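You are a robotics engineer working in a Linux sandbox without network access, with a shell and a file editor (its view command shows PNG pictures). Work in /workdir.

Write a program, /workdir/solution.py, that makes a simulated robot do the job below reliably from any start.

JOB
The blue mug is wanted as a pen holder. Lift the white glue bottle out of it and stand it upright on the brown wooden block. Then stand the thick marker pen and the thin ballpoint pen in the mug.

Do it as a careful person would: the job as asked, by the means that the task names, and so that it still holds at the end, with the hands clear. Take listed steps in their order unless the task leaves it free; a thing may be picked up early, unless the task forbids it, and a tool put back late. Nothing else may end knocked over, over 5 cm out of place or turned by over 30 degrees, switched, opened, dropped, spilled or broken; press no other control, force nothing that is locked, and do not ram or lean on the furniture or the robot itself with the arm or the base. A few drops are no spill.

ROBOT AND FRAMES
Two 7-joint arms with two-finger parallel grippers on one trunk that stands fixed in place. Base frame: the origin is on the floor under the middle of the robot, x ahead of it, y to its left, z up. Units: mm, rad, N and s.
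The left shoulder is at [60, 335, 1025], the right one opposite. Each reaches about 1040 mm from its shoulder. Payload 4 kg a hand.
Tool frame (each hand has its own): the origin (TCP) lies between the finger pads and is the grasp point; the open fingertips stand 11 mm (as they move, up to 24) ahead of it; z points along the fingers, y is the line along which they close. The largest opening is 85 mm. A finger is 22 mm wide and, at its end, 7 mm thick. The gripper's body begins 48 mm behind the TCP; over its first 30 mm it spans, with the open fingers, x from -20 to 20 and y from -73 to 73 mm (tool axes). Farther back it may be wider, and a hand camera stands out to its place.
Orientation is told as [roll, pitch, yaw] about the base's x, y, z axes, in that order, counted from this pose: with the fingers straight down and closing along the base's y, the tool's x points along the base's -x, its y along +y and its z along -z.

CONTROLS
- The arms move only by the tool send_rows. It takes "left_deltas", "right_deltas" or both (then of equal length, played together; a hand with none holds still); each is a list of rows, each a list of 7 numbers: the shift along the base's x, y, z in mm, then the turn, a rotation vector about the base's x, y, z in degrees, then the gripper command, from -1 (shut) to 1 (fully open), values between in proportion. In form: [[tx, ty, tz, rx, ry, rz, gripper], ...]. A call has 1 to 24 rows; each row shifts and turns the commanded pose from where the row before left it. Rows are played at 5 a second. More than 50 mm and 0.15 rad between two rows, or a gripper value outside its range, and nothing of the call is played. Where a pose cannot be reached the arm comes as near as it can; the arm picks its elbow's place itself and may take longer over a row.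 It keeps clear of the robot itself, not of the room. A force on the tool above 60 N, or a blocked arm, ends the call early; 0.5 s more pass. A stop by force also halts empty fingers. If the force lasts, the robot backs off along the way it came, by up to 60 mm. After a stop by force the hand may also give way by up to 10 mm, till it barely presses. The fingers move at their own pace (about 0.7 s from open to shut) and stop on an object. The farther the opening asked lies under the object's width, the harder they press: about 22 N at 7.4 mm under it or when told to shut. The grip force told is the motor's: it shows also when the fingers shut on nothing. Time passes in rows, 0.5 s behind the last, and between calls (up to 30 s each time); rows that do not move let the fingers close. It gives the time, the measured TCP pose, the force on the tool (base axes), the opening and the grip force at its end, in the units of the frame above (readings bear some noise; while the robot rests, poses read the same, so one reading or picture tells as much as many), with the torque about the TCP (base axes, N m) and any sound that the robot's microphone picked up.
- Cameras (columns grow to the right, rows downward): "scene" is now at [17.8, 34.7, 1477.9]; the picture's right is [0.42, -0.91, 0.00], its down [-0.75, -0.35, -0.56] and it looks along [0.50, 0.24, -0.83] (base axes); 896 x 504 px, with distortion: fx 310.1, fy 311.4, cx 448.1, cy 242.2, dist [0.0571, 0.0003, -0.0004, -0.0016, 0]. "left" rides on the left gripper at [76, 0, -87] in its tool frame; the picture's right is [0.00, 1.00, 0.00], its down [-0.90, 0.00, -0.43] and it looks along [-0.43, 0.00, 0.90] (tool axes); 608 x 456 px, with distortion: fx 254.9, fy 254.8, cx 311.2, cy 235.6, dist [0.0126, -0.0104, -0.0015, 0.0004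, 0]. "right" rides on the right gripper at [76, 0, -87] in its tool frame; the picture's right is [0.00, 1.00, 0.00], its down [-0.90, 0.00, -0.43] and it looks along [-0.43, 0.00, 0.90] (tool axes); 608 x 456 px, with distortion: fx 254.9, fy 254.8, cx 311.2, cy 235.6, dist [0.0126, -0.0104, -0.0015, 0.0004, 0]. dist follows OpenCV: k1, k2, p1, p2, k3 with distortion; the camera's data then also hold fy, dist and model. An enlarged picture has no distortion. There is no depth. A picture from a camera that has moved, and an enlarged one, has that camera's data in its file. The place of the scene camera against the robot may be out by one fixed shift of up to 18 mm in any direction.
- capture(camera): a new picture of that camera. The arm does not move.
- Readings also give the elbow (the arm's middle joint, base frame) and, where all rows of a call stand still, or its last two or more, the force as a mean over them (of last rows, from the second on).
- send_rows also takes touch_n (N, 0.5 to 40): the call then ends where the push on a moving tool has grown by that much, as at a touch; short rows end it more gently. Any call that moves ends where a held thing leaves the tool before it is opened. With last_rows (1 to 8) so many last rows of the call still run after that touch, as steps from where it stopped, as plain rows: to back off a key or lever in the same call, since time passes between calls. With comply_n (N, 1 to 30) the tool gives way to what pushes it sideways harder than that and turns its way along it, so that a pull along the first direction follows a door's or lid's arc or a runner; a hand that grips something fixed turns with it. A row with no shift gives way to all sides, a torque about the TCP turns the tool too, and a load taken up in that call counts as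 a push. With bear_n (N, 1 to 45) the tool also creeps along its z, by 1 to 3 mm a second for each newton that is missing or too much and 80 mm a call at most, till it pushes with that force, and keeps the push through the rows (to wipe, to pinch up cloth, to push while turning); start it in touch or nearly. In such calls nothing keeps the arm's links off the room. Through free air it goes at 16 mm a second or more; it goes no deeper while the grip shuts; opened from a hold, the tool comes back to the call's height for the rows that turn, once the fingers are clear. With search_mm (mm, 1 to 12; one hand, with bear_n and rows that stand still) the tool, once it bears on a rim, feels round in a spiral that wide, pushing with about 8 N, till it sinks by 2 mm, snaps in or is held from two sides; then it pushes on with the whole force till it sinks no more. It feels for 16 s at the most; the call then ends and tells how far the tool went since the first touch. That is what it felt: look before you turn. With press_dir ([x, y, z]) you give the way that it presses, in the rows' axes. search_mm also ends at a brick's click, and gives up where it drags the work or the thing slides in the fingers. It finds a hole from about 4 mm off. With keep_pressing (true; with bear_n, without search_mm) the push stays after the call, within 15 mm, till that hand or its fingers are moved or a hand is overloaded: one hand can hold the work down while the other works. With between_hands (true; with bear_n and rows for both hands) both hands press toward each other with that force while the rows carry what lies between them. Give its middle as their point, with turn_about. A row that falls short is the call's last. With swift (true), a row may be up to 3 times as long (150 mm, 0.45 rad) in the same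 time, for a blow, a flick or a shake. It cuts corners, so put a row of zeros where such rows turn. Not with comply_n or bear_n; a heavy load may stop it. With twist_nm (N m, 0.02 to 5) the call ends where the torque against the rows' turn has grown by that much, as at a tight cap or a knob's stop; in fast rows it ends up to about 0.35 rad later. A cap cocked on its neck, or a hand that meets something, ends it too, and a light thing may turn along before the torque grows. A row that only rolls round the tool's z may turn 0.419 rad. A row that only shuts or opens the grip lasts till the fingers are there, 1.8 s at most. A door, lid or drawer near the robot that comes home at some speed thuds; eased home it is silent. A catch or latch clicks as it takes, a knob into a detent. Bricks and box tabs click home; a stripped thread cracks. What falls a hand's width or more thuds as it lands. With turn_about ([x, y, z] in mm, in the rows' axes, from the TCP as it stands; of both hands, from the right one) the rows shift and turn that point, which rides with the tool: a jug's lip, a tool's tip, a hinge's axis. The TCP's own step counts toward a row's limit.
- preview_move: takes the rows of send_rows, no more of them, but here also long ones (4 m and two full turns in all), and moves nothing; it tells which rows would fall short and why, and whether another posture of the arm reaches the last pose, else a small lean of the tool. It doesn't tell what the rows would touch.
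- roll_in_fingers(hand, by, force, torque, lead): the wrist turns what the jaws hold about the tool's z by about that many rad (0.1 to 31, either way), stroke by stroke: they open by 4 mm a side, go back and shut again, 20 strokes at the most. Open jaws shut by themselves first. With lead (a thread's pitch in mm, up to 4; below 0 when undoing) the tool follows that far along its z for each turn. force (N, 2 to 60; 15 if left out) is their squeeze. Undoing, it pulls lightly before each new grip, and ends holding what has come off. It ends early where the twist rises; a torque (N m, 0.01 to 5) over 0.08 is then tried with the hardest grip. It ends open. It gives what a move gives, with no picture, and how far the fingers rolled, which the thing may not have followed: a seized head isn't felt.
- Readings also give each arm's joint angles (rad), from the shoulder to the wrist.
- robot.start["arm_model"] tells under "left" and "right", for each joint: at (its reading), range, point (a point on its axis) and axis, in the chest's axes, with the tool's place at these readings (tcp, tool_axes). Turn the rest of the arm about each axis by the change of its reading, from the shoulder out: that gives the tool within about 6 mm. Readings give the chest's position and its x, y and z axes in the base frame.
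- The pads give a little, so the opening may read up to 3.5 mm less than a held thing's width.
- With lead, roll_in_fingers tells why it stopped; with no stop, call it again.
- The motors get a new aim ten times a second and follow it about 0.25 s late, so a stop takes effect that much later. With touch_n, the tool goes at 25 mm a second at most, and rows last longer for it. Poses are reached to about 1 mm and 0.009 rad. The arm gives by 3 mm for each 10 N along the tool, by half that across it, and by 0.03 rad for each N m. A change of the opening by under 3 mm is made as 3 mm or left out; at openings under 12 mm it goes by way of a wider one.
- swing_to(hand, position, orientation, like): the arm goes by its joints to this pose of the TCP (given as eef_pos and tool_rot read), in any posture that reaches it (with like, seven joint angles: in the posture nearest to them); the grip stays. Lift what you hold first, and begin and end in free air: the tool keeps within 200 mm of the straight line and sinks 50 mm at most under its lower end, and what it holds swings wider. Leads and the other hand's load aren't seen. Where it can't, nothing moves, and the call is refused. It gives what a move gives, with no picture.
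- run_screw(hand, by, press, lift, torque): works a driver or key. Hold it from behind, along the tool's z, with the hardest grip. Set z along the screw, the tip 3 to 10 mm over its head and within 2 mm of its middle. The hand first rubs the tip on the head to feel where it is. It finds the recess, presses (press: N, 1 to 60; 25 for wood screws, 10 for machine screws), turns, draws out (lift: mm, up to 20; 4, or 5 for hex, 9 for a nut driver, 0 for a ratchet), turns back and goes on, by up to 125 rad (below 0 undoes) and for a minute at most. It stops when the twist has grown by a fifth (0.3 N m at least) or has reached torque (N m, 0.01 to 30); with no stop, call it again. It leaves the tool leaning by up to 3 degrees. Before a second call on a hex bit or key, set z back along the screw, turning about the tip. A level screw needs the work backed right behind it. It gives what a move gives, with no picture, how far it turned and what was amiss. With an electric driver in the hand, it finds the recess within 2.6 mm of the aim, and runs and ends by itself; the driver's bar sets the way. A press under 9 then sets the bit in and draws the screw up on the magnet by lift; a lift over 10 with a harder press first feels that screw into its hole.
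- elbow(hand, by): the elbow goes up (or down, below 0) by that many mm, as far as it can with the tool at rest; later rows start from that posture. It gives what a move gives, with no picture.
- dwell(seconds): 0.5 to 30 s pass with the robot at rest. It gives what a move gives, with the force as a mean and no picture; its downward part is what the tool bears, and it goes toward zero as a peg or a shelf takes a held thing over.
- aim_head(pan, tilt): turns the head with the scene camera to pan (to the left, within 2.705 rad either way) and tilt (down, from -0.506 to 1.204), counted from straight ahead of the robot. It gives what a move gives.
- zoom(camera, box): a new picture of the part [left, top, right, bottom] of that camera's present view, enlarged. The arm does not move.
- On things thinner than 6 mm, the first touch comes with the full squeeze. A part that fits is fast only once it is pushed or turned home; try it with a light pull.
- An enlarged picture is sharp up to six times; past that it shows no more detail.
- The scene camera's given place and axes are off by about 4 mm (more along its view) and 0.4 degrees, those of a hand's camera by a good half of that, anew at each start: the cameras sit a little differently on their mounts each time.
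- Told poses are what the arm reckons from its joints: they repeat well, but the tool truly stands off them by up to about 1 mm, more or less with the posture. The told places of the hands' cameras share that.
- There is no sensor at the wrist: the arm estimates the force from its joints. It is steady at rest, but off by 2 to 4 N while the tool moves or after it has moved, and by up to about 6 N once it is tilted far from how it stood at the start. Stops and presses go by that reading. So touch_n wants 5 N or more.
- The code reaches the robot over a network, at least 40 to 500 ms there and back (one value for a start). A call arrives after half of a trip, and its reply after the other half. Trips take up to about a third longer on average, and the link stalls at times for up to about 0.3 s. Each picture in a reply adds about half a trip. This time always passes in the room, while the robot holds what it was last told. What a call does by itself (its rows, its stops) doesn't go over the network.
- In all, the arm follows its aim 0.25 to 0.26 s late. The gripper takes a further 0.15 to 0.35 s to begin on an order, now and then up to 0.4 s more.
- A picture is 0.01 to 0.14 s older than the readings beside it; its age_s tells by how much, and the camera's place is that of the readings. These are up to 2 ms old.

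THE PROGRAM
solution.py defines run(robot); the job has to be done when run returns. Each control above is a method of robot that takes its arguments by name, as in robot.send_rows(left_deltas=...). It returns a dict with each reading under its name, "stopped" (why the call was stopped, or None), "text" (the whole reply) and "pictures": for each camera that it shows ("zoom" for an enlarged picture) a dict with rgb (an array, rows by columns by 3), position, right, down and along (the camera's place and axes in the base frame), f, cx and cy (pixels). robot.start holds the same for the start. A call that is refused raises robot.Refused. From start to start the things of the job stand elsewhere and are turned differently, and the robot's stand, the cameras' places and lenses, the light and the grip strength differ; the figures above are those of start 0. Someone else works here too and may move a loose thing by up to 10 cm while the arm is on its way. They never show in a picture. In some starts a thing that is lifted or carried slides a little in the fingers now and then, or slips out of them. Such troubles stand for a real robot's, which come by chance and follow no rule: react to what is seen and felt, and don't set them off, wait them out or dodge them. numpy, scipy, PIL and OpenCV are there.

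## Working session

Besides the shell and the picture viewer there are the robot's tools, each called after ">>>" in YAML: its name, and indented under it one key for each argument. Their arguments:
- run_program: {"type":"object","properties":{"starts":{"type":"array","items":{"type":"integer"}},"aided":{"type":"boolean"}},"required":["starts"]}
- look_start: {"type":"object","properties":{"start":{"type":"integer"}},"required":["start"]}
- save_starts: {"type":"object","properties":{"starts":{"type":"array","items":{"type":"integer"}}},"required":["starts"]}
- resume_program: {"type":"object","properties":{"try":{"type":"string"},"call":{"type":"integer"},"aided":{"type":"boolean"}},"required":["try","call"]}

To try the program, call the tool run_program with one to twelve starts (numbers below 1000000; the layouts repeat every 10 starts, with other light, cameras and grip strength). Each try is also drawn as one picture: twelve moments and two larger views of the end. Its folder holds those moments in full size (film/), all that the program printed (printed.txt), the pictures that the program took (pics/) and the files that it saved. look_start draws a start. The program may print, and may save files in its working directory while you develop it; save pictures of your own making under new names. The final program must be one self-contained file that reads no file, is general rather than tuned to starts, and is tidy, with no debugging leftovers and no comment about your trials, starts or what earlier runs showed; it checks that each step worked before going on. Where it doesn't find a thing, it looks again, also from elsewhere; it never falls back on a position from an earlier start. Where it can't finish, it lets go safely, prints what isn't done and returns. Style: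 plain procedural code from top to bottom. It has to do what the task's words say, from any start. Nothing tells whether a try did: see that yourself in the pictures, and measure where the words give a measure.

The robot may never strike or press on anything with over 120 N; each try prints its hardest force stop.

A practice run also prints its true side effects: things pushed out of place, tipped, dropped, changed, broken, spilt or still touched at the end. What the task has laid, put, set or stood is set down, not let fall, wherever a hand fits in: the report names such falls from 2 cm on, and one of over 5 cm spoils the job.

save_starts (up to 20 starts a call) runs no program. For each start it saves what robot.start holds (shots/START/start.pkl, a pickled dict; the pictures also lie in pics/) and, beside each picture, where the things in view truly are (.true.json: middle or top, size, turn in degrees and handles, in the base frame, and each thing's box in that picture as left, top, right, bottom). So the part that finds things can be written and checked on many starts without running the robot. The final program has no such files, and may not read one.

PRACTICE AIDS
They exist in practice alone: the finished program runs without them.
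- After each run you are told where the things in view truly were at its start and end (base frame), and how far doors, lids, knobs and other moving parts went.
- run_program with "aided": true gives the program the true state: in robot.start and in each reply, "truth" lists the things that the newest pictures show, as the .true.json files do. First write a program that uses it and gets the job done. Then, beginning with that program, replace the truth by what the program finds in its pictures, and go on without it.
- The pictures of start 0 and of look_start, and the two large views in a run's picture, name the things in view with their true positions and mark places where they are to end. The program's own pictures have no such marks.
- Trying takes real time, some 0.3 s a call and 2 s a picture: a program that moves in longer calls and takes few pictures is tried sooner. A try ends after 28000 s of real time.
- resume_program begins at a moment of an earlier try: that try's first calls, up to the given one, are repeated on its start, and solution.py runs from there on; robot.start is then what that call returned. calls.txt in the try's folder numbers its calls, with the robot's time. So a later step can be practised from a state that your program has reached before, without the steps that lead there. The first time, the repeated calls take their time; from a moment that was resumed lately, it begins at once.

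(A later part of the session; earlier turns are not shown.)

```bash
cd /workdir && cat dev/p3_motion.py
```

```text
# ---------------------------------------------------------------- moving a hand

def tool_frames(poses):
    angles = np.reshape(poses[..., 3:], (-1, 3)) * [1, 1, -1]
    turns = Rotation.from_euler("ZXY", angles, degrees=True).as_matrix() * [1, -1, -1]
    return frame(poses[..., :3], turns.reshape(poses.shape[:-1] + (3, 3)))


def tool_frame(w, hand):
    turn = Rotation.from_euler("xyz", w.read[hand + "_tool_rot"]).as_matrix()
    return frame(w.read[hand + "_eef_pos"], turn * [-1, 1, -1])


def tool_pose(w, hand):
    tool = tool_frame(w, hand)
    heading, roll, dip = Rotation.from_matrix(tool[:3, :3] * [1, -1, -1]).as_euler("ZXY", degrees=True)
    return np.r_[tool[:3, 3], nearest_turn(heading, w.arms[hand].heading), roll, -dip]


def mirrored(hand, pose):
    return np.array(pose, float) * (1 if hand == "left" else np.array([1, -1, 1, -1, -1, 1]))


def shifted(poses, shift):
    return poses + np.concatenate([shift, np.zeros_like(shift)], -1)


def apart(a, b):
    """The way between tool poses, with a degree counted as 4.5 mm."""
    return np.maximum(np.linalg.norm((a - b)[..., :3], axis=-1), 4.5 * np.linalg.norm((a - b)[..., 3:], axis=-1))


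def spaced(waypoints, pace, most=1000):
    """Poses at even steps along the lines between waypoints."""
    waypoints = np.array(waypoints)
    way = np.r_[0, np.cumsum(apart(waypoints[1:], waypoints[:-1]))]
    stations = np.linspace(0, way[-1], 1 + min(most, 1 + int(way[-1] / pace)))
    return np.column_stack([np.interp(stations, way, column) for column in waypoints.T])


def rows_for(w, hand, poses):
    """The rows that lead a hand from where it is through these poses."""
    tools = np.concatenate([tool_frame(w, hand)[None], tool_frames(poses)])
    turns = Rotation.from_matrix(tools[1:, :3, :3] @ np.swapaxes(tools[:-1, :3, :3], 1, 2))
    grip = np.full(len(poses), 2 * w.arms[hand].opening / OPEN - 1)
    return {hand + "_deltas": np.c_[np.diff(tools[:, :3, 3], axis=0), turns.as_rotvec(degrees=True), grip].tolist()}


def can_follow(w, hand, waypoints):
    poses = spaced([tool_pose(w, hand), *waypoints], 30, most=24)[1:]
    try:
        return "every row is in reach" in w.robot.preview_move(**rows_for(w, hand, poses))["text"]
    except w.robot.Refused:
        return False


def follow(w, hand, waypoints, pace, **options):
    """Moves a hand through waypoints at `pace` mm a row; tells whether it got to the last one."""
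    path = spaced([tool_pose(w, hand), *waypoints], pace)[1:]
    for first in range(0, len(path), 24):
        poses = path[first:first + 24]
        try:
            w.read = w.robot.send_rows(**rows_for(w, hand, poses), **options)
        except w.robot.Refused:
            return False
        w.arms[hand].heading = tool_pose(w, hand)[3]
        if w.read["stopped"] or apart(tool_pose(w, hand), poses[-1]) > 12:
            return False
    return True


def set_opening(w, hand, opening):
    """Opens or shuts the fingers, and tells how wide they stand then."""
    w.arms[hand].opening = opening
    w.read = w.robot.send_rows(**{hand + "_deltas": [[0, 0, 0, 0, 0, 0, 2 * opening / OPEN - 1]]})
    return w.read[hand + "_grip_width"]


def holding(w):
    """Whether a hand still holds a thing, going by its opening; one that has left it is forgotten."""
    if not w.held:
        return False
    name, width = w.held.name, w.read[w.held.hand + "_grip_width"]
    if width < 3:
        print(f"The {name} has left the fingers.")
        del w.poses[name]
        w.held = None
    elif w.held.width == CAP_WIDTH and width < 18:
        print("The bottle has slid down and hangs by its nozzle.")
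        w.held.grip, w.held.width = w.held.grip @ frame((NECK_HEIGHT - NOZZLE_HEIGHT) * UP), width
    return w.held is not None


# ---------------------------------------------------------------- reach and room

def wrist_offset(w, hand, poses):
    """From the shoulder to the wrist."""
    return on_axis(tool_frames(poses), -w.arms[hand].hand) - w.arms[hand].shoulder


def in_reach(w, hand, poses):
    """The poses, drawn level toward the shoulder or pushed from it as far as the arm needs."""
    offset = wrist_offset(w, hand, poses)
    out = np.linalg.norm(offset[..., :2], axis=-1, keepdims=True)
    least, most = (np.sqrt(np.maximum(reach ** 2 - offset[..., 2:] ** 2, 200 ** 2)) for reach in (330, 700))
    return shifted(poses, offset * [1, 1, 0] * (np.clip(out, least, most) / out - 1))


def strain(w, hand, poses):
    """What it costs that the arm, elbow up, stretches, twists and bends its wrist so far.

    The fingers are to hang below the line of the forearm: above it the wrist would flip over."""
    arm, offset = w.arms[hand], wrist_offset(w, hand, poses)
    reach = np.linalg.norm(offset, axis=-1)
    cosine = np.clip((arm.fore ** 2 + reach ** 2 - arm.upper ** 2) / (2 * arm.fore * reach), -1, 1)
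    rise = np.arcsin(offset[..., 2] / reach) - np.arccos(cosine)
    fingers = tool_frames(poses)[..., :3, 2]
    out, up = (fingers * unit(offset * [1, 1, 0])).sum(-1), fingers[..., 2]
    bend = np.degrees(np.arccos(np.clip(out * np.cos(rise) + up * np.sin(rise), -1, 1)))
    hang = out * np.sin(rise) - up * np.cos(rise)
    shares = np.minimum(np.abs([(reach - 510) / 208, (poses[..., 3] - bearing(offset)) / 160, bend / 114]), 2)
    return (0.3 * shares ** 2 + TOO_COSTLY * shares ** 30).sum(0) + 20 * np.maximum(0.25 - hang, 0) ** 2


def tightness(room):
    """What it costs to have only so many mm of room."""
    return 8 * np.exp(-room / 3.5)


def off_clutter(w, points):
    """How far points are, seen from above, from whatever else covers the bench (below 0: over it)."""
    cells = np.clip((points[..., :2] - (ZONE_X[0], ZONE_Y[0])) / 5, 0, np.array(w.clutter.shape) - 1).astype(int)
    return w.clutter[cells[..., 0], cells[..., 1]]


def crowding(w, points, rooms, ignored):
    """What it costs that points (by plan, pose and point) come near the things and the clutter."""
    clutter = np.maximum(off_clutter(w, points), points[..., 2] - w.table - CLUTTER_HEIGHT) - rooms
    cost = 4 * np.clip((15 - clutter.min((1, 2))) / 45, 0, 1)
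    for name in w.poses.keys() - ignored:
        cost += tightness((gap_to(name, w.poses[name], points, far=25.0) - rooms).min((1, 2)))
    return cost


def misgiving(w, goals):
    """What it costs to go again near where a move was blocked or a grip missed."""
    return sum(1.5 * np.exp(-apart(goals, goal) / 100) for goal in w.missed)


def hand_cost(w, hand, paths, opening, ignored=frozenset()):
    """What it costs to take a hand along each of these paths."""
    points, rooms, fingers = hand_skin(opening)
    points = carry(tool_frames(paths), points)
    other_hand = on_axis(tool_frame(w, HANDS[hand == "left"]), -60)
    return (strain(w, hand, paths).max(1) + crowding(w, points, rooms, ignored)
            + tightness((points[..., 2] - w.table - rooms)[..., ~fingers].min((1, 2)))
            + tightness(np.linalg.norm(points - other_hand, axis=-1).min((1, 2)) - 120))


def shaft(w, hand, poses, heights):
    """The way straight up from each pose, as far as the arm's reach allows."""
    return in_reach(w, hand, shifted(poses[..., None, :], np.outer(heights, UP)))


def ground_under(w, points):
    """The height that points must keep above. An empty hand leaves room for things being moved."""
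    margin = HEADROOM if w.held else 115
    ground = w.table + np.clip(margin - 2 * off_clutter(w, points), 0 if w.held else CLUTTER_HEIGHT, CLUTTER_HEIGHT)
    for name in w.poses.keys() - {w.held and w.held.name}:
        corners = carry(w.poses[name], np.vstack([part for _, part in PARTS[name]]))
        sides = ConvexHull(corners[:, :2]).equations
        over = (points[..., :2] @ sides[:, :2].T + sides[:, 2]).max(-1) < margin
        ground = np.where(over, np.maximum(ground, corners[:, 2].max()), ground)
    return ground


def route(w, hand, goal):
    """A way over all that is under it, to above the goal: level for an empty hand, low for a load."""
    start = tool_pose(w, hand)
    halfway = (start + goal) / 2
    body = hand_skin(w.arms[hand].opening)[0]
    if w.held:
        body = np.vstack([body, carry(w.held.grip, thing_skin(w.held.name))])
        halfway[3] = (2 * start[3] + goal[3]) / 3  # raised before it is turned, a pen stays over the bench
    elif apart(start, goal) > 200:
        halfway[5] = min(halfway[5], 15)  # with the fingers hanging, the wrist cannot flip over
    crossing = in_reach(w, hand, spaced([start, halfway, goal], 20))
    for _ in range(3):
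        points = carry(tool_frames(crossing), body)
        lowest = points[..., 2].min(1)
        needed = lowest + (ground_under(w, points) - points[..., 2]).max(1) + HEADROOM
        level = maximum_filter1d(needed, 3) if w.held else np.maximum(needed.max(), lowest)
        crossing = in_reach(w, hand, shifted(crossing, np.outer(level - lowest, UP)))
    return [*shaft(w, hand, start, np.arange(20, crossing[0, 2] - start[2], 20)), *crossing]


def lifting_way(w, height):
    """The way up for a thing just gripped; if it lies under the mug's handle, it is drawn out first."""
    hand, name = w.held.hand, w.held.name
    here, axis = tool_pose(w, hand), (tool_frame(w, hand) @ w.held.grip)[:3, 2]
    draws, rises = np.arange(-120, 121, 15) * w.held.lying, np.arange(5, MUG_HEIGHT, 5)
    paths = shifted(here, draws[:, None, None] * axis * [1, 1, 0] + np.outer(rises, UP))
    load = carry(tool_frames(paths) @ w.held.grip, thing_skin(name))
    cost = np.abs(draws) / 20 + hand_cost(w, hand, paths, w.held.width, {name}) + crowding(w, load, 0, {name})
    return paths[np.argmin(cost), rises <= height]


def park(w, hand):
    """Takes an empty hand back to its post, and its arm to the usual posture there."""
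    post = mirrored(hand, POST)
    for _ in range(3):
        if apart(tool_pose(w, hand), post) > 12:
            follow(w, hand, [*route(w, hand, post), post], 30)
    if w.arms[hand].opening < OPEN:
        set_opening(w, hand, OPEN)
        w.read = w.robot.elbow(hand=hand, by=200)
    astray = np.abs(w.read[hand + "_joint angles"] - POST_JOINTS).max() > 1.2
    if astray and apart(tool_pose(w, hand), post) <= 12:
        with suppress(w.robot.Refused):
            w.read = w.robot.swing_to(hand=hand, position=w.read[hand + "_eef_pos"],
                                      orientation=w.read[hand + "_tool_rot"], like=POST_JOINTS.tolist())


# ---------------------------------------------------------------- planning grips and placings

def grip_choices(w, name, hand):
    """The ways to take a thing: the tool's pose and opening, its cost, and how awkward it is at the target."""
    pose = w.poses[name]
    ahead = bearing(pose[:3, 3] - w.arms[hand].shoulder)
    choices = []
    if name == "bottle" and pose[2, 2] > 0.8:
        for turn, tilt in itertools.product(range(-60, 61, 15), (20, 30, 40, 50, 60)):
            choices.append(SimpleNamespace(
                key=(hand, turn, tilt), lying=False, station=NECK_HEIGHT, spot=on_axis(pose, NECK_HEIGHT),
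                pad=(-10, 0, fingertip(CAP_WIDTH) - 1), angles=(ahead + turn, 0, tilt), upright=tilt,
                width=CAP_WIDTH, opening=70, cost=(turn / 45) ** 2 + ((tilt - 40) / 40) ** 2, awkward=0))
    else:
        # A lying thing is taken by the pads' corners near one end, so that it can be raised on the other.
        width, slants, skews = LYING_WIDTH[name], (-45, -20, 10, 20, 30, 36, 42), (0, -15, 15, -30, 30)
        for end, slant, skew, spare in itertools.product((1, -1), slants, skews, (20, 12)):
            outward, station = end * pose[:3, 2], GRIP_STATIONS[name][end < 0]
            spot = on_axis(pose, station) - min(LYING_HEIGHT[name] - 1, 11) * UP
            choices.append(SimpleNamespace(
                key=(hand, end, slant, skew, spare), lying=True, station=station,
                spot=np.r_[spot[:2], max(spot[2], w.table + 1)], pad=(11 * np.sign(slant), 0, fingertip(width)),
                angles=(nearest_turn(bearing(outward) + skew, ahead), 0, np.degrees(np.arcsin(outward[2])) - slant),
                upright=(90 if name in PENS else 90 * end) - slant,
                width=width, opening=min(OPEN, round(width + spare + abs(skew) / 5)),
                cost=abs(skew) / 25, awkward=((slant - 36) / 30) ** 2 + (name == "ballpoint" and end == 1)))
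    over_target = on_axis(w.poses[TARGET[name]], 140)
    facing = bearing(over_target - w.arms[hand].shoulder)
    for choice in choices:
        turn = tool_frames(np.r_[0, 0, 0, choice.angles])[:3, :3]
        choice.hand, choice.goal = hand, np.r_[choice.spot - turn @ choice.pad, choice.angles]
        choice.awkward += min(strain(w, hand, np.r_[over_target, facing, 0, choice.upright - 10 * (name in PENS)]), 4)
    return choices


def as_held(w, name, plan, tool):
    """A thing as it will sit in the tool once the jaws have centred it."""
    local = np.linalg.inv(tool) @ w.poses[name]
    axis = unit(local[:3, 2] * [1, 0, 1])
    turn = Rotation.align_vectors([axis], [local[:3, 2]])[0].as_matrix()
    grip = frame(on_axis(local, plan.station) * [1, 0, 1] - plan.station * axis, turn @ local[:3, :3])
    foot = LENGTH[name] if name in PENS and plan.station < LENGTH[name] / 2 else 0
    return SimpleNamespace(name=name, hand=plan.hand, grip=grip, foot=foot, width=plan.width, lying=plan.lying)


def swing_cost(w, name, plan):
    """What it costs that closing jaws swing a thing into line with them, and so nearer to others."""
    tool = tool_frames(plan.goal)
    ends = np.stack([w.poses[name], tool @ as_held(w, name, plan, tool).grip])
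    swing = np.linspace(*carry(ends, thing_skin(name)), 4)[None]
    return (crowding(w, swing, 0, {name}) - crowding(w, swing[:, :1], 0, {name}))[0]


def grips(w, name, previous):
    """Yields plans for taking a thing, best first: to bring it to its target, or first to a handier place."""
    keep, options = previous and previous.key, []
    for plan in [plan for hand in ([previous.hand] if previous else HANDS) for plan in grip_choices(w, name, hand)]:
        path = shaft(w, plan.hand, plan.goal, (20, 45, 70, 100, 130, 165, 200))
        plan.near = path[1 if plan.lying else 2]
        if not plan.lying:
            path[:5] = shifted(plan.goal, np.outer((20, 45, 70, 100, 130), UP))
        risk = hand_cost(w, plan.hand, np.vstack([plan.goal, path])[None], plan.opening)[0]
        if plan.lying and risk < TOO_COSTLY:
            risk += swing_cost(w, name, plan)
        if risk < TOO_COSTLY:
            plan.cost += risk + misgiving(w, plan.goal) - (plan.key == keep)
            options += [(plan.cost + plan.awkward, TARGET[name], plan), (plan.cost + DETOUR, None, plan)]
    for _, target, plan in sorted(options, key=lambda option: option[0])[:30]:
        if plan.key == keep or placings(w, as_held(w, name, plan, tool_frames(plan.goal)), target, None):
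            yield plan


def next_grip_cost(w, name, poses):
    """What it will cost the handier hand to take a thing at a good slant, once it lies in each of these poses."""
    points, rooms, _ = hand_skin(min(OPEN, round(LYING_WIDTH[name] + 20)))
    costs = []
    for hand, end in itertools.product(HANDS, (1, -1) if name in PENS else (1,)):
        spots = on_axis(poses, GRIP_STATIONS[name][end < 0])[:, :2]
        heading = nearest_turn(bearing(end * poses[:, :3, 2]), bearing(spots - w.arms[hand].shoulder[:2]))
        goals = np.column_stack(np.broadcast_arrays(*spots.T, w.table + 27, heading, 0, -36))
        costs.append(strain(w, hand, goals) + crowding(w, carry(tool_frames(goals[:, None]), points), rooms, {name}))
    return np.min(costs, axis=0)


def placings(w, held, target, previous):
    """Plans for setting a held thing down on the block, in the mug or on the bench, best first.

    A plan is searched as six numbers: the hand's turn from the heading of its arm, its roll, the
    thing's lean away from the hand, the (x, y) of its foot from the middle, and the gap under it."""
    name, hand = held.name, held.hand
    foot = on_axis(held.grip, held.foot)
    down = unit(foot - on_axis(held.grip, LENGTH[name] / 2))
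    upright = np.degrees(np.arctan2(-down[0], down[2]))
    if target == "mug":
        spot, lean = on_axis(w.poses["mug"], MUG_FLOOR), 10
        low, high = np.array([(-60, -18, -18, -25, -25, -4), (60, 18, 22, 25, 25, 10)])
    elif target == "block":
        spot, lean = on_axis(w.poses["block"], BLOCK_HEIGHT), 0
        low, high = np.array([(-60, 0, 0, 0, 0, 0), (60, 0, 0, 0, 0, 0)])
    else:
        spot, lean = np.array([w.front + 180, 0, w.table]), 90 * np.sign(upright) * held.lying
        low, high = np.sort([(-150, 0, lean - 36 * (name in PENS), -80, -250, 0), (150, 0, lean, 80, 250, 0)], axis=0)
    opening = min(OPEN, round(held.width + (12 if name in PENS else 26)))
    load = carry(held.grip, thing_skin(name))
    lowest = np.vstack([load, hand_parts(held.width)[0][0], hand_parts(held.width)[1][0]])

    def rate(numbers):
        feet = spot + np.c_[numbers[:, 3:5], np.zeros(len(numbers))]
        heading = bearing(feet - w.arms[hand].shoulder) + numbers[:, 0]
        goals = np.c_[np.zeros_like(feet), heading, numbers[:, 1], upright - numbers[:, 2]]
        turns = tool_frames(goals)[:, :3, :3]
        goals[:, :2] = (feet - turns @ foot)[:, :2]
        goals[:, 2] = spot[2] + numbers[:, 5] - (turns[:, 2] @ lowest.T).min(1)
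        out = -turns @ down if target == "mug" else np.tile(UP, (len(goals), 1))
        depth = (MUG_HEIGHT - MUG_FLOOR if target == "mug" else 10) + HEADROOM - numbers[:, 5:]
        paths = np.stack([shifted(goals, share * depth * out / out[:, 2:]) for share in (0, 0.5, 1)], 1)
        clear = shifted(goals, 55 * unit(UP - turns[:, :, 2]))
        risk = (hand_cost(w, hand, np.concatenate([paths, clear[:, None]], 1), opening, {name})
                + crowding(w, carry(tool_frames(paths), load), 0, {name, "block"} if target == "block" else {name}))
        cost = risk + misgiving(w, goals)
        cost += (((numbers[:, :3] - (0, 0, lean)) / (60 if target else 200, 25, 25)) ** 2).sum(1)
        if target == "mug":
            # A pen is to lean outward a little, close to the rim that it will rest on, and to touch the floor.
            at_rim = numbers[:, 3:5] + (MUG_HEIGHT - MUG_FLOOR) * out[:, :2] / out[:, 2:]
            cost += (((MUG_BORE - LYING_HEIGHT[name] - 9 - np.linalg.norm(at_rim, axis=1)) / 7) ** 2
                     + (((numbers[:, 3:5] - 0.3 * at_rim) / 12) ** 2).sum(1) + ((numbers[:, 5] + 4) / 16) ** 2)
        elif target == "block":
            cost += 1.5 * (turns @ held.grip[:3, 0] @ w.poses["block"][:3, 1]) ** 2
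        elif held.lying:
            cost += next_grip_cost(w, name, tool_frames(goals) @ held.grip)
        return [SimpleNamespace(hand=hand, opening=0, release=opening, numbers=numbers[i], gap=numbers[i, 5],
                                goal=goals[i], near=paths[i, 2], clear=clear[i], cost=cost[i], risk=risk[i])
                for i in range(len(numbers))]

    dice = np.random.default_rng(0)
    plans = rate(dice.uniform(low, high, (240 if target != "block" else 40, 6)))
    for spread in (0.15, 0.08, 0.04):
        best = np.repeat([plan.numbers for plan in sorted(plans, key=lambda plan: plan.cost)[:8]], 10, 0)
        plans += rate(np.clip(dice.normal(best, spread * (high - low)), low, high))
    if previous:
        plans += rate(previous.numbers[None])
        plans[-1].cost -= 0.7
    varied = []
    for plan in sorted(plans, key=lambda plan: plan.cost):
        if plan.risk < TOO_COSTLY and all(abs(plan.goal[3] - other.goal[3]) > 12 for other in varied):
            varied.append(plan)
    return varied
```

>>> run_program:
  starts: [200,201,202,205,208,209,210,211,212,215,218,219]

```text
start 200: the program ran to its end; ended at 460 s after 219 calls; force stops 0; side effects: none; picture: runs/042_start200/film.png
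truly, at the start (base frame, mm): glue bottle middle [770.0, 120.0, 859.0], turned -90.0 degrees; burnishing block middle [834.0, -59.0, 776.0], turned -85.0 degrees; marker pen middle [594.0, -38.0, 774.0], turned -115.0 degrees; mug middle [770.0, 102.0, 812.0], turned -90.0 degrees; ballpoint pen middle [670.0, -40.0, 769.0], turned -90.0 degrees
truly, at the end (base frame, mm): glue bottle middle [835.0, -59.0, 874.0], turned -99.0 degrees; burnishing block middle [834.0, -59.0, 776.0], turned -85.0 degrees; marker pen middle [791.0, 122.0, 839.0], turned -164.0 degrees; mug middle [770.0, 102.0, 812.0], turned -90.0 degrees; ballpoint pen middle [781.0, 135.0, 828.0], turned 7.0 degrees; scrubbing brush middle [707.0, -210.0, 802.0], turned 0.0 degrees
truly, parts that move: desk lamp switch slides from 0 (shut) to 2 (open) mm: -0 at the start, -0 to -0 on the way, -0 at the end
The ballpoint has left the fingers.
The ballpoint has left the fingers.
Done: the glue bottle stands on the block, and both pens stand in the mug.
real 707 cpu 134

start 201: the program ran to its end; ended at 308 s after 155 calls; force stops 0; side effects: none; picture: runs/042_start201/film.png
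truly, at the start (base frame, mm): glue bottle middle [820.0, 120.0, 859.0], turned -90.0 degrees; burnishing block middle [866.0, -79.0, 776.0], turned -21.0 degrees; marker pen middle [677.0, 226.0, 774.0], turned -153.0 degrees; mug middle [820.0, 102.0, 812.0], turned -90.0 degrees; ballpoint pen middle [720.0, -40.0, 769.0], turned -90.0 degrees; scrubbing brush middle [757.0, -210.0, 802.0], turned 0.0 degrees
truly, at the end (base frame, mm): glue bottle middle [866.0, -78.0, 874.0], turned -136.0 degrees; burnishing block middle [866.0, -79.0, 776.0], turned -21.0 degrees; marker pen middle [840.0, 118.0, 839.0], turned 11.0 degrees; mug middle [819.0, 104.0, 812.0], turned -90.0 degrees; ballpoint pen middle [822.0, 107.0, 827.0], turned 133.0 degrees; scrubbing brush middle [757.0, -210.0, 802.0], turned 0.0 degrees
truly, parts that move: desk lamp switch slides from 0 (shut) to 2 (open) mm: -0 at the start, -0 to -0 on the way, -0 at the end
The bottle has slid down and hangs by its nozzle.
The bottle is not held well enough to be carried.
Done: the glue bottle stands on the block, and both pens stand in the mug.
real 532 cpu 79

start 202: the program ran to its end; ended at 306 s after 156 calls; force stops 0; side effects: none; picture: runs/042_start202/film.png
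truly, at the start (base frame, mm): glue bottle middle [820.0, 70.0, 859.0], turned -90.0 degrees; burnishing block middle [917.0, 100.0, 776.0], turned -85.0 degrees; marker pen middle [641.0, -152.0, 774.0], turned 123.0 degrees; mug middle [820.0, 52.0, 812.0], turned -90.0 degrees; ballpoint pen middle [720.0, -90.0, 769.0], turned -90.0 degrees
truly, at the end (base frame, mm): glue bottle middle [917.0, 99.0, 874.0], turned -91.0 degrees; burnishing block middle [917.0, 100.0, 776.0], turned -85.0 degrees; marker pen middle [821.0, 88.0, 839.0], turned 86.0 degrees; mug middle [820.0, 52.0, 812.0], turned -90.0 degrees; ballpoint pen middle [826.0, 70.0, 822.0], turned -111.0 degrees; scrubbing brush middle [757.0, -260.0, 802.0], turned 0.0 degrees
truly, parts that move: desk lamp switch slides from 0 (shut) to 2 (open) mm: -0 at the start, -0 to -0 on the way, -0 at the end
Done: the glue bottle stands on the block, and both pens stand in the mug.
real 546 cpu 91

start 205: the program ran to its end; ended at 313 s after 138 calls; force stops 0; side effects: none; picture: runs/042_start205/film.png
truly, at the start (base frame, mm): glue bottle middle [820.0, 70.0, 859.0], turned -90.0 degrees; burnishing block middle [887.0, -125.0, 776.0], turned 177.0 degrees; marker pen middle [634.0, -50.0, 774.0], turned 72.0 degrees; mug middle [820.0, 52.0, 812.0], turned -90.0 degrees; ballpoint pen middle [720.0, -90.0, 769.0], turned -90.0 degrees; scrubbing brush middle [757.0, -260.0, 802.0], turned 0.0 degrees
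truly, at the end (base frame, mm): glue bottle middle [889.0, -127.0, 874.0], turned -132.0 degrees; burnishing block middle [887.0, -125.0, 776.0], turned 177.0 degrees; marker pen middle [836.0, 83.0, 839.0], turned -130.0 degrees; mug middle [820.0, 52.0, 812.0], turned -90.0 degrees; ballpoint pen middle [826.0, 63.0, 822.0], turned -154.0 degrees; scrubbing brush middle [757.0, -260.0, 802.0], turned 0.0 degrees
truly, parts that move: desk lamp switch slides from 0 (shut) to 2 (open) mm: -0 at the start, -0 to -0 on the way, -0 at the end
Done: the glue bottle stands on the block, and both pens stand in the mug.
real 518 cpu 79

start 208: the program ran to its end; ended at 289 s after 136 calls; force stops 0; side effects: none; picture: runs/042_start208/film.png
truly, at the start (base frame, mm): glue bottle middle [820.0, 120.0, 859.0], turned -90.0 degrees; burnishing block middle [918.0, -76.0, 776.0], turned 91.0 degrees; marker pen middle [652.0, 195.0, 774.0], turned 74.0 degrees; mug middle [820.0, 102.0, 812.0], turned -90.0 degrees; ballpoint pen middle [720.0, -40.0, 769.0], turned -90.0 degrees
truly, at the end (base frame, mm): glue bottle middle [920.0, -74.0, 874.0], turned -89.0 degrees; burnishing block middle [918.0, -76.0, 776.0], turned 91.0 degrees; marker pen middle [840.0, 115.0, 839.0], turned -179.0 degrees; mug middle [820.0, 102.0, 812.0], turned -90.0 degrees; ballpoint pen middle [822.0, 127.0, 822.0], turned -177.0 degrees; scrubbing brush middle [757.0, -210.0, 802.0], turned 0.0 degrees
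truly, parts that move: desk lamp switch slides from 0 (shut) to 2 (open) mm: -0 at the start, -0 to -0 on the way, -0 at the end
Done: the glue bottle stands on the block, and both pens stand in the mug.
real 535 cpu 86

start 209: the program ran to its end; ended at 540 s after 252 calls; force stops 0; side effects: none; picture: runs/042_start209/film.png
truly, at the start (base frame, mm): glue bottle middle [770.0, 70.0, 859.0], turned -90.0 degrees; burnishing block middle [852.0, -129.0, 776.0], turned 46.0 degrees; marker pen middle [681.0, 182.0, 774.0], turned 1.0 degrees; mug middle [770.0, 52.0, 812.0], turned -90.0 degrees; ballpoint pen middle [670.0, -90.0, 769.0], turned -90.0 degrees
truly, at the end (base frame, mm): glue bottle middle [854.0, -128.0, 874.0], turned -116.0 degrees; burnishing block middle [852.0, -129.0, 776.0], turned 46.0 degrees; marker pen middle [790.0, 67.0, 838.0], turned 163.0 degrees; mug middle [770.0, 51.0, 812.0], turned -90.0 degrees; ballpoint pen middle [779.0, 50.0, 828.0], turned 170.0 degrees; scrubbing brush middle [707.0, -260.0, 802.0], turned 0.0 degrees
truly, parts that move: desk lamp switch slides from 0 (shut) to 2 (open) mm: -0 at the start, -0 to -0 on the way, -0 at the end
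The bottle has slid down and hangs by its nozzle.
The bottle is not held well enough to be carried.
The bottle has slid down and hangs by its nozzle.
The bottle is not held well enough to be carried.
The marker has left the fingers.
The marker has left the fingers.
The ballpoint has left the fingers.
Done: the glue bottle stands on the block, and both pens stand in the mug.
real 705 cpu 118

start 210: the program ran to its end; ended at 326 s after 145 calls; force stops 0; side effects: none; picture: runs/042_start210/film.png
truly, at the start (base frame, mm): glue bottle middle [770.0, 120.0, 859.0], turned -90.0 degrees; burnishing block middle [834.0, -59.0, 776.0], turned -85.0 degrees; marker pen middle [594.0, -38.0, 774.0], turned -115.0 degrees; mug middle [770.0, 102.0, 812.0], turned -90.0 degrees; ballpoint pen middle [670.0, -40.0, 769.0], turned -90.0 degrees; scrubbing brush middle [707.0, -210.0, 802.0], turned 0.0 degrees
truly, at the end (base frame, mm): glue bottle middle [836.0, -59.0, 874.0], turned -86.0 degrees; burnishing block middle [834.0, -59.0, 776.0], turned -85.0 degrees; marker pen middle [788.0, 132.0, 839.0], turned -149.0 degrees; mug middle [770.0, 102.0, 812.0], turned -90.0 degrees; ballpoint pen middle [770.0, 114.0, 822.0], turned 155.0 degrees; scrubbing brush middle [707.0, -210.0, 802.0], turned 0.0 degrees
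truly, parts that move: desk lamp switch slides from 0 (shut) to 2 (open) mm: -0 at the start, -0 to -0 on the way, -0 at the end
Done: the glue bottle stands on the block, and both pens stand in the mug.
real 523 cpu 79

start 211: the program ran to its end; ended at 250 s after 128 calls; force stops 0; side effects: none; picture: runs/042_start211/film.png
truly, at the start (base frame, mm): glue bottle middle [820.0, 120.0, 859.0], turned -90.0 degrees; burnishing block middle [866.0, -79.0, 776.0], turned -21.0 degrees; marker pen middle [677.0, 226.0, 774.0], turned -153.0 degrees; mug middle [820.0, 102.0, 812.0], turned -90.0 degrees; ballpoint pen middle [720.0, -40.0, 769.0], turned -90.0 degrees
truly, at the end (base frame, mm): glue bottle middle [867.0, -80.0, 874.0], turned -55.0 degrees; burnishing block middle [866.0, -79.0, 776.0], turned -21.0 degrees; marker pen middle [840.0, 116.0, 839.0], turned -14.0 degrees; mug middle [820.0, 102.0, 812.0], turned -90.0 degrees; ballpoint pen middle [830.0, 103.0, 828.0], turned 173.0 degrees; scrubbing brush middle [757.0, -210.0, 802.0], turned 0.0 degrees
truly, parts that move: desk lamp switch slides from 0 (shut) to 2 (open) mm: -0 at the start, -0 to -0 on the way, -0 at the end
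Done: the glue bottle stands on the block, and both pens stand in the mug.
real 508 cpu 80

start 212: the program ran to its end; ended at 282 s after 151 calls; force stops 0; side effects: none; picture: runs/042_start212/film.png
truly, at the start (base frame, mm): glue bottle middle [820.0, 70.0, 859.0], turned -90.0 degrees; burnishing block middle [917.0, 100.0, 776.0], turned -85.0 degrees; marker pen middle [641.0, -152.0, 774.0], turned 123.0 degrees; mug middle [820.0, 52.0, 812.0], turned -90.0 degrees; ballpoint pen middle [720.0, -90.0, 769.0], turned -90.0 degrees
truly, at the end (base frame, mm): glue bottle middle [918.0, 100.0, 874.0], turned -79.0 degrees; burnishing block middle [917.0, 100.0, 776.0], turned -85.0 degrees; marker pen middle [820.0, 90.0, 839.0], turned 92.0 degrees; mug middle [820.0, 52.0, 812.0], turned -90.0 degrees; ballpoint pen middle [832.0, 58.0, 827.0], turned 161.0 degrees; scrubbing brush middle [757.0, -260.0, 802.0], turned 0.0 degrees
The bottle has slid down and hangs by its nozzle.
The bottle is not held well enough to be carried.
Done: the glue bottle stands on the block, and both pens stand in the mug.
real 532 cpu 88

start 215: the program ran to its end; ended at 298 s after 141 calls; force stops 0; side effects: none; picture: runs/042_start215/film.png
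truly, at the start (base frame, mm): glue bottle middle [820.0, 70.0, 859.0], turned -90.0 degrees; burnishing block middle [887.0, -125.0, 776.0], turned 177.0 degrees; marker pen middle [634.0, -50.0, 774.0], turned 72.0 degrees; mug middle [820.0, 52.0, 812.0], turned -90.0 degrees; ballpoint pen middle [720.0, -90.0, 769.0], turned -90.0 degrees
truly, at the end (base frame, mm): glue bottle middle [891.0, -125.0, 874.0], turned -132.0 degrees; burnishing block middle [887.0, -125.0, 776.0], turned 177.0 degrees; marker pen middle [830.0, 84.0, 839.0], turned -125.0 degrees; mug middle [819.0, 49.0, 812.0], turned -90.0 degrees; ballpoint pen middle [828.0, 45.0, 830.0], turned 135.0 degrees; scrubbing brush middle [757.0, -260.0, 802.0], turned 0.0 degrees
truly, parts that move: desk lamp switch slides from 0 (shut) to 2 (open) mm: -0 at the start, -0 to -0 on the way, -0 at the end
Done: the glue bottle stands on the block, and both pens stand in the mug.
real 535 cpu 87

start 218: the program ran to its end; ended at 278 s after 140 calls; force stops 0; side effects: none; picture: runs/042_start218/film.png
truly, at the start (base frame, mm): glue bottle middle [820.0, 120.0, 859.0], turned -90.0 degrees; burnishing block middle [918.0, -76.0, 776.0], turned 91.0 degrees; marker pen middle [652.0, 195.0, 774.0], turned 74.0 degrees; mug middle [820.0, 102.0, 812.0], turned -90.0 degrees; ballpoint pen middle [720.0, -40.0, 769.0], turned -90.0 degrees; scrubbing brush middle [757.0, -210.0, 802.0], turned 0.0 degrees
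truly, at the end (base frame, mm): glue bottle middle [918.0, -75.0, 874.0], turned -90.0 degrees; burnishing block middle [918.0, -76.0, 776.0], turned 91.0 degrees; marker pen middle [838.0, 112.0, 839.0], turned 160.0 degrees; mug middle [820.0, 102.0, 812.0], turned -90.0 degrees; ballpoint pen middle [836.0, 129.0, 828.0], turned 173.0 degrees; scrubbing brush middle [757.0, -210.0, 802.0], turned 0.0 degrees
truly, parts that move: desk lamp switch slides from 0 (shut) to 2 (open) mm: -0 at the start, -0 to -0 on the way, -0 at the end
Done: the glue bottle stands on the block, and both pens stand in the mug.
real 536 cpu 92

start 219: the program ran to its end; ended at 301 s after 128 calls; force stops 0; side effects: none; picture: runs/042_start219/film.png
truly, at the start (base frame, mm): glue bottle middle [770.0, 70.0, 859.0], turned -90.0 degrees; burnishing block middle [852.0, -129.0, 776.0], turned 46.0 degrees; marker pen middle [681.0, 182.0, 774.0], turned 1.0 degrees; mug middle [770.0, 52.0, 812.0], turned -90.0 degrees; ballpoint pen middle [670.0, -90.0, 769.0], turned -90.0 degrees; scrubbing brush middle [707.0, -260.0, 802.0], turned 0.0 degrees
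truly, at the end (base frame, mm): glue bottle middle [854.0, -130.0, 874.0], turned -117.0 degrees; burnishing block middle [852.0, -129.0, 776.0], turned 46.0 degrees; marker pen middle [779.0, 71.0, 839.0], turned 44.0 degrees; mug middle [770.0, 52.0, 812.0], turned -90.0 degrees; ballpoint pen middle [764.0, 68.0, 822.0], turned 82.0 degrees; scrubbing brush middle [707.0, -260.0, 802.0], turned 0.0 degrees
truly, parts that move: desk lamp switch slides from 0 (shut) to 2 (open) mm: -0 at the start, -0 to -0 on the way, -0 at the end
Done: the glue bottle stands on the block, and both pens stand in the mug.
real 491 cpu 75
```

```bash
cd /workdir && bash dev/ev.sh 042_start215 042_start200 | cut -c1-170; grep -n "mug" runs/042_start215/log.txt | grep -o "LOOK[0-9]* mug[^|]*" | tr '\n' ';' | cut -c1-1500
```

```text
== 042_start215
  plan right cost0.88 goal[810,66,918,28,0,50] ('right',0,50) 
  plan right cost1.33 goal[881,-123,933,-13,0,50]  [-26.7   0.    0.    0.    0.    0. ]
   t69 r n24 [883,-122,933,-13,0,50] w29.2 q[0.6,1.0,0.4,1.0,0.4,0.5,-1.0] touch
   SWING elbow right [-1.2,0.2,-0.6,2.0,-1.0,1.1,2.0] None
  plan right cost1.56 goal[618,-104,789,-109,0,-30] ('right',-1,30,0,20) 
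LOOK8 mar m0.58 s1.6 @[679,-126,771] y69 e0
   t136 r n24 [659,-179,790,-110,0,-30] w38.4 q[-0.1,0.9,-0.2,1.5,-0.5,0.6,-1.5] touch
  plan right cost1.60 goal[817,73,901,38,-2,51]  [10.6 -2.3  9.  -2.7  2.6  3. ]
   SWING elbow right [-1.4,0.3,-0.9,2.0,-0.9,1.0,1.9] None
LOOK14 mar m0.72 s1.5 @[832,84,839] y-121 e-76
  plan left cost1.85 goal[720,-34,791,91,0,-36] ('left',-1,36,0,20) 
   t232 l n24 [722,-36,791,90,0,-36] w29.2 q[0.3,1.2,0.1,0.7,-0.8,1.1,-1.5] touch
  plan left cost3.14 goal[805,39,898,5,5,50]  [ 25.5   4.9   3.7  -3.3 -14.7   9.9]
   SWING elbow left [-1.4,0.3,-0.8,2.0,-0.9,1.0,1.9] None
LOOK22 bal m0.50 s0.7 @[796,68,831] y-65 e82
Done: the glue bottle stands on the block,and both pens stand in the mug.
real 535 cpu 87
== 042_start200
  plan left cost0.69 goal[759,122,923,-17,0,40] ('left',0,40) 
  plan left cost0.75 goal[827,-55,936,-23,0,40]  [3.8 0.  0.  0.  0.  0. ]
   t70 l n24 [828,-55,937,-23,0,41] w29.3 q[0.7,1.1,0.7,0.8,-0.8,0.7,0.3] touch
   SWING elbow left [-0.2,0.2,0.6,2.0,-1.1,1.3,2.1] None
  plan left cost2.59 goal[618,19,791,80,0,-42] ('left',-1,42,15,20) 
   t118 l n24 [617,19,788,80,0,-42] w40.1 q[0.3,1.1,0.3,1.2,-1.1,1.2,-0.9] touch
  plan left cost1.35 goal[774,123,903,-8,-3,40]  [ 8.6 -2.5  8.   3.4 -4.9 -0.3]
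   SWING elbow left [-1.0,0.2,-0.3,2.0,-1.0,1.1,2.1] None
LOOK12 mar m0.70 s1.6 @[789,123,839] y-165 e-75
  plan left cost1.24 goal[667,17,791,91,0,-36] ('left',-1,36,0,20) 
   t202 l n24 [668,15,790,91,0,-36] w28.9 q[0.2,1.1,-0.1,1.1,-0.7,0.9,-1.3] touch
  plan left cost4.47 goal[751,131,889,22,1,49]  [37.8  0.6  4.9 -7.5 14.4  1.5]
   t216 l n24 [685,77,878,70,0,2] w0.0 q[0.5,1.0,0.3,0.7,-0.2,1.4,-1.5] STOP stopped in row 15 (left hand): the held thing left the tool; the commanded
The ballpoint has left the fingers.
  NO PLAN
   SWING elbow left [-1.0,0.2,-0.4,2.0,-1.0,1.1,2.0] None
LOOK16 bal m0.51 s2.9 @[680,47,769] y-107 e0
  plan right cost1.13 goal[693,87,790,73,0,45] ('right',-1,-45,0,20) 
   t263 r n24 [693,86,790,72,0,45] w28.9 q[0.3,1.1,-0.1,1.2,-1.1,0.6,1.8] touch
  NO PLAN
  plan right cost1.31 goal[751,-71,795,-20,0,45]  [-46.4   0.   90.  -68.7 -36.1   0. ]
   t296 r n24 [751,-70,791,-20,0,45] w8.7 q[0.9,1.1,0.5,1.3,-2.6,-0.4,1.6] touch
   SWING elbow right [-1.2,1.5,-2.4,2.0,-2.0,-1.3,3.1] None
   SWING swing_to right [-0.8,0.2,-0.2,2.0,-1.0,1.2,2.1] None
  plan right cost1.15 goal[660,-38,792,160,0,-36] ('right',1,36,0,20) 
   t348 r n24 [660,-38,790,161,0,-36] w29.3 q[0.7,0.9,0.1,1.5,0.9,0.6,1.4] touch
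  plan right cost3.98 goal[749,129,888,25,0,47]  [ -9.4  -0.3   7.5 -13.8  12.9  -0.6]
   t361 r n24 [663,1,868,129,0,-8] w0.0 q[0.5,1.1,-0.2,0.6,0.4,1.4,1.6] STOP stopped in row 13 (right hand): the held thing left the tool; the commanded
The ballpoint has left the fingers.
  NO PLAN
   SWING elbow right [-1.0,0.2,-0.4,2.0,-1.0,1.1,2.0] None
LOOK25 bal m0.62 s2.0 @[689,-11,769] y136 e0
  plan right cost1.85 goal[649,29,792,136,0,-36] ('right',1,36,0,20) 
   t401 r n24 [651,29,790,135,0,-36] w28.9 q[0.8,1.2,-0.1,0.9,0.8,1.2,1.2] touch
  plan right cost3.79 goal[751,130,889,25,0,45]  [ -9.4  -0.3   7.5 -13.8  12.9  -0.6]
   SWING elbow right [-1.3,0.2,-0.8,2.0,-0.9,1.0,2.0] None
LOOK32 bal m0.66 s0.8 @[780,135,828] y5 e66
Done: the glue bottle stands on the block,and both pens stand in the mug.
real 707 cpu 134
```

```bash
cd /workdir && tail -32 runs/042_start215/log.txt | cut -c1-260; cat dev/log.py | head -90
```

```text
   t227 l n9 [722, -36, 804, 90, 0, -36] w29.2 F[-0.4, 0.0, 0.5] q[0.3, 1.2, 0.2, 0.7, -0.8, 1.2, -1.5]  
   t232 l n24 [722, -36, 791, 90, 0, -36] w29.2 F[-1.9, -0.2, 1.6] q[0.3, 1.2, 0.1, 0.7, -0.8, 1.1, -1.5] STOP stopped in row 19 (left hand): the force on the tool changed by as much as  
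   t233 l n2 [720, -37, 793, 90, 0, -36] w29.2 F[-1.0, -0.9, -0.7] q[0.3, 1.2, 0.1, 0.8, -0.8, 1.1, -1.5]  
   t234 l n1 [721, -37, 793, 90, 0, -36] w8.8 F[-0.9, -1.0, -0.6] q[0.3, 1.2, 0.1, 0.8, -0.8, 1.1, -1.5]  
   t236 l n4 [720, -37, 818, 90, 0, -36] w8.8 F[-0.5, -0.1, -0.4] q[0.3, 1.2, 0.1, 0.7, -0.8, 1.2, -1.5]  
LOOK17 tb765.4 cpu3.2  | mug UNSEEN m0.57 s0.2 | bot m0.64 s2.0 | blo m0.67 s1.6 | mar m0.70 s0.5 | bal held m0.47 s1.6 @[720, -93, 796] y-90 e0
   grip foot [-80.2  -0.   85.3] top [15.4  0.  16.1] axis [-46.4  -0.   33.6]
CLOSE_IN {'mug'} ballpoint
  plan left cost3.14 goal[805, 39, 898, 5, 5, 50]  [ 25.5   4.9   3.7  -3.3 -14.7   9.9] cpu1.1
   t248 l n24 [689, 63, 897, 46, 3, 19] w8.8 F[0.5, -1.9, 0.0] q[0.7, 1.0, 0.5, 0.7, -0.1, 1.4, -1.2]  
   t253 l n20 [811, 30, 1048, 5, 5, 50] w8.8 F[-0.7, -2.5, -1.6] q[0.8, 0.9, 0.5, 1.0, 0.2, 0.7, -0.7]  
LOOK18 tb765.3 cpu2.4  | mug m0.87 s1.5 | bot m0.75 s2.2 | blo m0.92 s1.3 | mar m0.73 s0.9 | bal held m0.13 s1.1 @[829, 36, 991] y133 e-84
   grip foot [-80.2  -0.   85.3] top [15.4 -0.  16.1] axis [-46.4   0.   33.6]
  plan left cost2.71 goal[805, 40, 898, 5, 5, 50]  [ 25.5   4.9   3.7  -3.3 -14.7   9.9] cpu1.0
   t260 l n6 [812, 32, 1000, 5, 5, 50] w8.8 F[-0.2, -1.1, -1.7] q[0.8, 0.9, 0.6, 1.1, 0.2, 0.6, -0.8]  
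LOOK19 tb765.3 cpu2.5  | mug m0.87 s1.4 | bot m0.76 s2.2 | blo m0.91 s1.3 | mar m0.67 s0.9 | bal held m0.08 s0.9 @[830, 38, 943] y133 e-84
   grip foot [-80.2  -0.   85.3] top [15.4 -0.  16.1] axis [-46.4   0.   33.6]
  plan left cost2.58 goal[805, 40, 898, 5, 5, 50]  [ 25.5   4.9   3.7  -3.3 -14.7   9.9] cpu1.1
   t266 l n1 [813, 31, 1002, 5, 5, 50] w8.8 F[-0.2, -2.4, -1.2] q[0.8, 0.9, 0.6, 1.0, 0.2, 0.6, -0.8]  
   t272 l n24 [806, 39, 911, 5, 5, 50] w8.8 F[-0.9, -2.3, -0.8] q[0.9, 1.0, 0.6, 1.2, 0.2, 0.4, -0.9]  
   t276 l n13 [806, 40, 898, 5, 5, 50] w8.8 F[0.5, -0.9, -1.4] q[0.9, 1.0, 0.6, 1.2, 0.2, 0.4, -0.9]  
LOOK20 tb765.3 cpu3.0  | mug m0.88 s1.0 | bot m0.75 s1.8 | blo m0.91 s1.3 | mar UNSEEN m-0.11 s0.4 | bal held m0.39 s0.2 @[823, 46, 840] y134 e-84
   grip foot [-80.2  -0.   85.3] top [15.4 -0.  16.1] axis [-46.4   0.   33.6]
   t281 l n1 [806, 40, 898, 5, 5, 50] w20.8 F[0.3, -1.0, -1.9] q[0.9, 1.0, 0.6, 1.2, 0.2, 0.4, -0.9]  
   t284 l n10 [783, 36, 948, 5, 5, 50] w20.8 F[-1.5, -2.7, -1.1] q[0.9, 0.9, 0.6, 1.3, 0.2, 0.4, -0.9]  
   t289 l n16 [479, 340, 1080, -50, 0, 55] w20.8 F[-1.3, -0.2, -0.6] q[-1.5, 0.3, -1.0, 2.0, -0.9, 1.0, 1.9]  
   t290 l n1 [479, 340, 1081, -50, 0, 55] w85.2 F[-0.7, -0.6, -0.7] q[-1.5, 0.3, -1.0, 2.0, -0.9, 1.0, 1.9]  
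   SWING elbow left [-1.4, 0.3, -0.8, 2.0, -0.9, 1.0, 1.9] None
LOOK21 tb765.4 cpu3.7  | mug m0.89 s2.2 | bot m0.74 s2.2 | blo m0.91 s1.3 | mar m0.72 s1.3 | bal UNSEEN m-0.32 s1.4
LOOK22 tb765.4 cpu2.7  | mug m0.86 s2.9 | bot m0.70 s2.4 | blo m0.90 s1.6 | mar m0.67 s1.7 | bal m0.50 s0.7 @[796, 68, 831] y-65 e82
Done: the glue bottle stands on the block, and both pens stand in the mug.
real 535 cpu 87


# ======== DEV LOGGING (not part of the final program)
import time as _time, pickle as _pickle, builtins as _b
def print(*a,**k):
    with open('log.txt','a') as f: _b.print(*a,file=f)
    if str(a[0]).startswith(('Done','Not','The ','real')): _b.print(*a)
np.set_printoptions(precision=1, suppress=True, linewidth=200)
_NM={'mug':'mug','bottle':'glue bottle','block':'burnishing block','marker':'marker pen','ballpoint':'ballpoint pen'}
_D=SimpleNamespace(n=0,truth={},rgb={},t0=_time.time(),fits={})
class _R:
    def __init__(s,r): s.r=r; s.start=r.start; s.Refused=r.Refused
    def __getattr__(s,k):
        f=getattr(s.r,k)
        def g(**kw):
            try: r=f(**kw)
            except s.Refused as e:
                print('   REFUSED',k,str(e)[:300]); raise
            if k=='zoom':
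                _D.rgb[kw['camera']]=r['pictures']['zoom']
                _D.truth.update({t['name']:t for t in r.get('truth') or []})
            elif k=='send_rows':
                h='left' if 'left_deltas' in kw else 'right'; w=_D.w; old=w.read; w.read=r; p=tool_pose(w,h); w.read=old
                ex={a:b for a,b in r.items() if a not in('text','truth','pictures','t','chest position','chest axes','head pan, tilt','stopped') and not a.startswith(('left_','right_','left joints','right joints','stopped')) and b is not None}
                print(f"   t{r['t']:.0f} {h[0]} n{len(kw[h+'_deltas'])} {p.round(0).astype(int).tolist()} w{r[h+'_grip_width']} F{r[h+'_ft_force']} q{np.round(r[h+'_joint angles'],1).tolist()}",('STOP '+r['stopped'][:75]) if r['stopped'] else '',str(ex)[:200] if ex else '')
            elif k in('elbow','swing_to'): print('   SWING',k,kw['hand'],np.round(r[kw['hand']+'_joint angles'],1).tolist(),r['stopped'])
            elif k=='preview_move' and 'every row is in reach' not in r['text']: print('   PREVIEW',r['text'][:300].replace('\n',' '))
            return r
        return g
_set_up=set_up
def set_up(robot):
    _D.w=_set_up(_R(robot)); return _D.w
def _overlay(w,view):
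    im=_D.rgb[view.camera]['rgb'][...,::-1].copy(); im[~view.free]=im[~view.free]//4*3+np.uint8([0,0,50])
    for n,p in w.poses.items():
        for _,c in PARTS[n]:
            px,d=project(view,carry(p,c))
            if d.min()>15: cv2.polylines(im,[outline(px)],True,(0,255,0),1,cv2.LINE_AA,shift=4)
    return cv2.resize(im,(int(im.shape[1]*456/im.shape[0]),456))
_look=look
def look(w,whole=110):
    _D.truth={}; t0=_time.process_time()
    before=dict(poses=dict(w.poses),held=w.held and dict(vars(w.held)),belief=w.belief,table=w.table,cameras={k:dict(vars(v)) for k,v in w.cameras.items()})
    seen=_look(w,whole); _D.n+=1; s=''
    for n in PARTS:
        if n not in w.poses: s+=f' {n[:3]}:NONE'; continue
        p=w.poses[n]; fit=judge(evidence_for(w,n,w.views),n,p); c=on_axis(p,LENGTH[n]/2) if n in LENGTH else p[:3,3]
        s+=f" | {n[:3]}{'' if n in seen else ' held' if w.held and w.held.name==n else ' UNSEEN'} m{fit.match:.2f} s{fit.shown:.1f}"
        old=before['poses'].get(n)
        if old is None or displacement(n,old,p)>6: s+=f" @{c.round().astype(int).tolist()} y{bearing(p[:3,2] if n in PENS else p[:3,0]):.0f} e{np.degrees(np.arcsin(np.clip(p[2,2],-1,1))):.0f}"
        t=_D.truth.get(_NM[n])
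        if t:
            if n=='mug': c=carry(p,np.array([[19.,0,47]]))[0]
            if n=='block': c=c+11*UP
            s+=f" d{(c-t['centre']).round().astype(int).tolist()}".replace(', ',',')
    print(f"LOOK{_D.n} tb{w.table:.1f} cpu{_time.process_time()-t0:.1f}",s)
    if w.held: print('   grip foot',on_axis(w.held.grip,w.held.foot),'top',on_axis(w.held.grip,LENGTH[w.held.name]-w.held.foot),'axis',(w.held.grip[:3,2]*57.3))
    cv2.imwrite(f'look{_D.n:02d}.jpg',np.hstack([_overlay(w,v) for v in w.views]),[1,80])
    _pickle.dump(dict(before=before,after=dict(w.poses),read={k:v for k,v in w.read.items() if k!='pictures'},arms=w.arms,truth=_D.truth,whole=whole,
        pics={k:dict(v,rgb=cv2.imencode('.png',v['rgb'])[1]) for k,v in _D.rgb.items()}),open(f'look{_D.n:02d}.pkl','wb'))
    return seen
_fb=find_bench
def find_bench(w,views):
    r=_fb(w,views); print('BENCH',r,w.table)
    _pickle.dump(dict(before=dict(poses={},held=None,belief=None,table=0,cameras={k:dict(vars(v),error=np.eye(4),wood=np.float32([0.03,-0.12,5])) for k,v in w.cameras.items()}),read={k:v for k,v in w.read.items() if k!='pictures'},arms=w.arms,truth=_D.truth,
        pics={k:dict(v,rgb=cv2.imencode('.png',v['rgb'])[1]) for k,v in _D.rgb.items()}),open(f'look00.pkl','wb'))
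    return r
_close_in=close_in
def close_in(w,needed,planner):
    def pl(previous):
        t0=_time.process_time()
        for o in planner(previous):
            print(f"  plan {o.hand} cost{o.cost:.2f} goal{o.goal.round().astype(int).tolist()}",getattr(o,'key',''),getattr(o,'numbers',''),f'cpu{_time.process_time()-t0:.1f}'); yield o
    print('CLOSE_IN',needed,w.held and w.held.name)
    r=_close_in(w,needed,pl)
    if r is None: print('  NO PLAN')
    return r
_run=run
def run(robot):
    _run(robot); print('real',round(_time.time()-_D.t0),'cpu',round(_time.process_time()))
```

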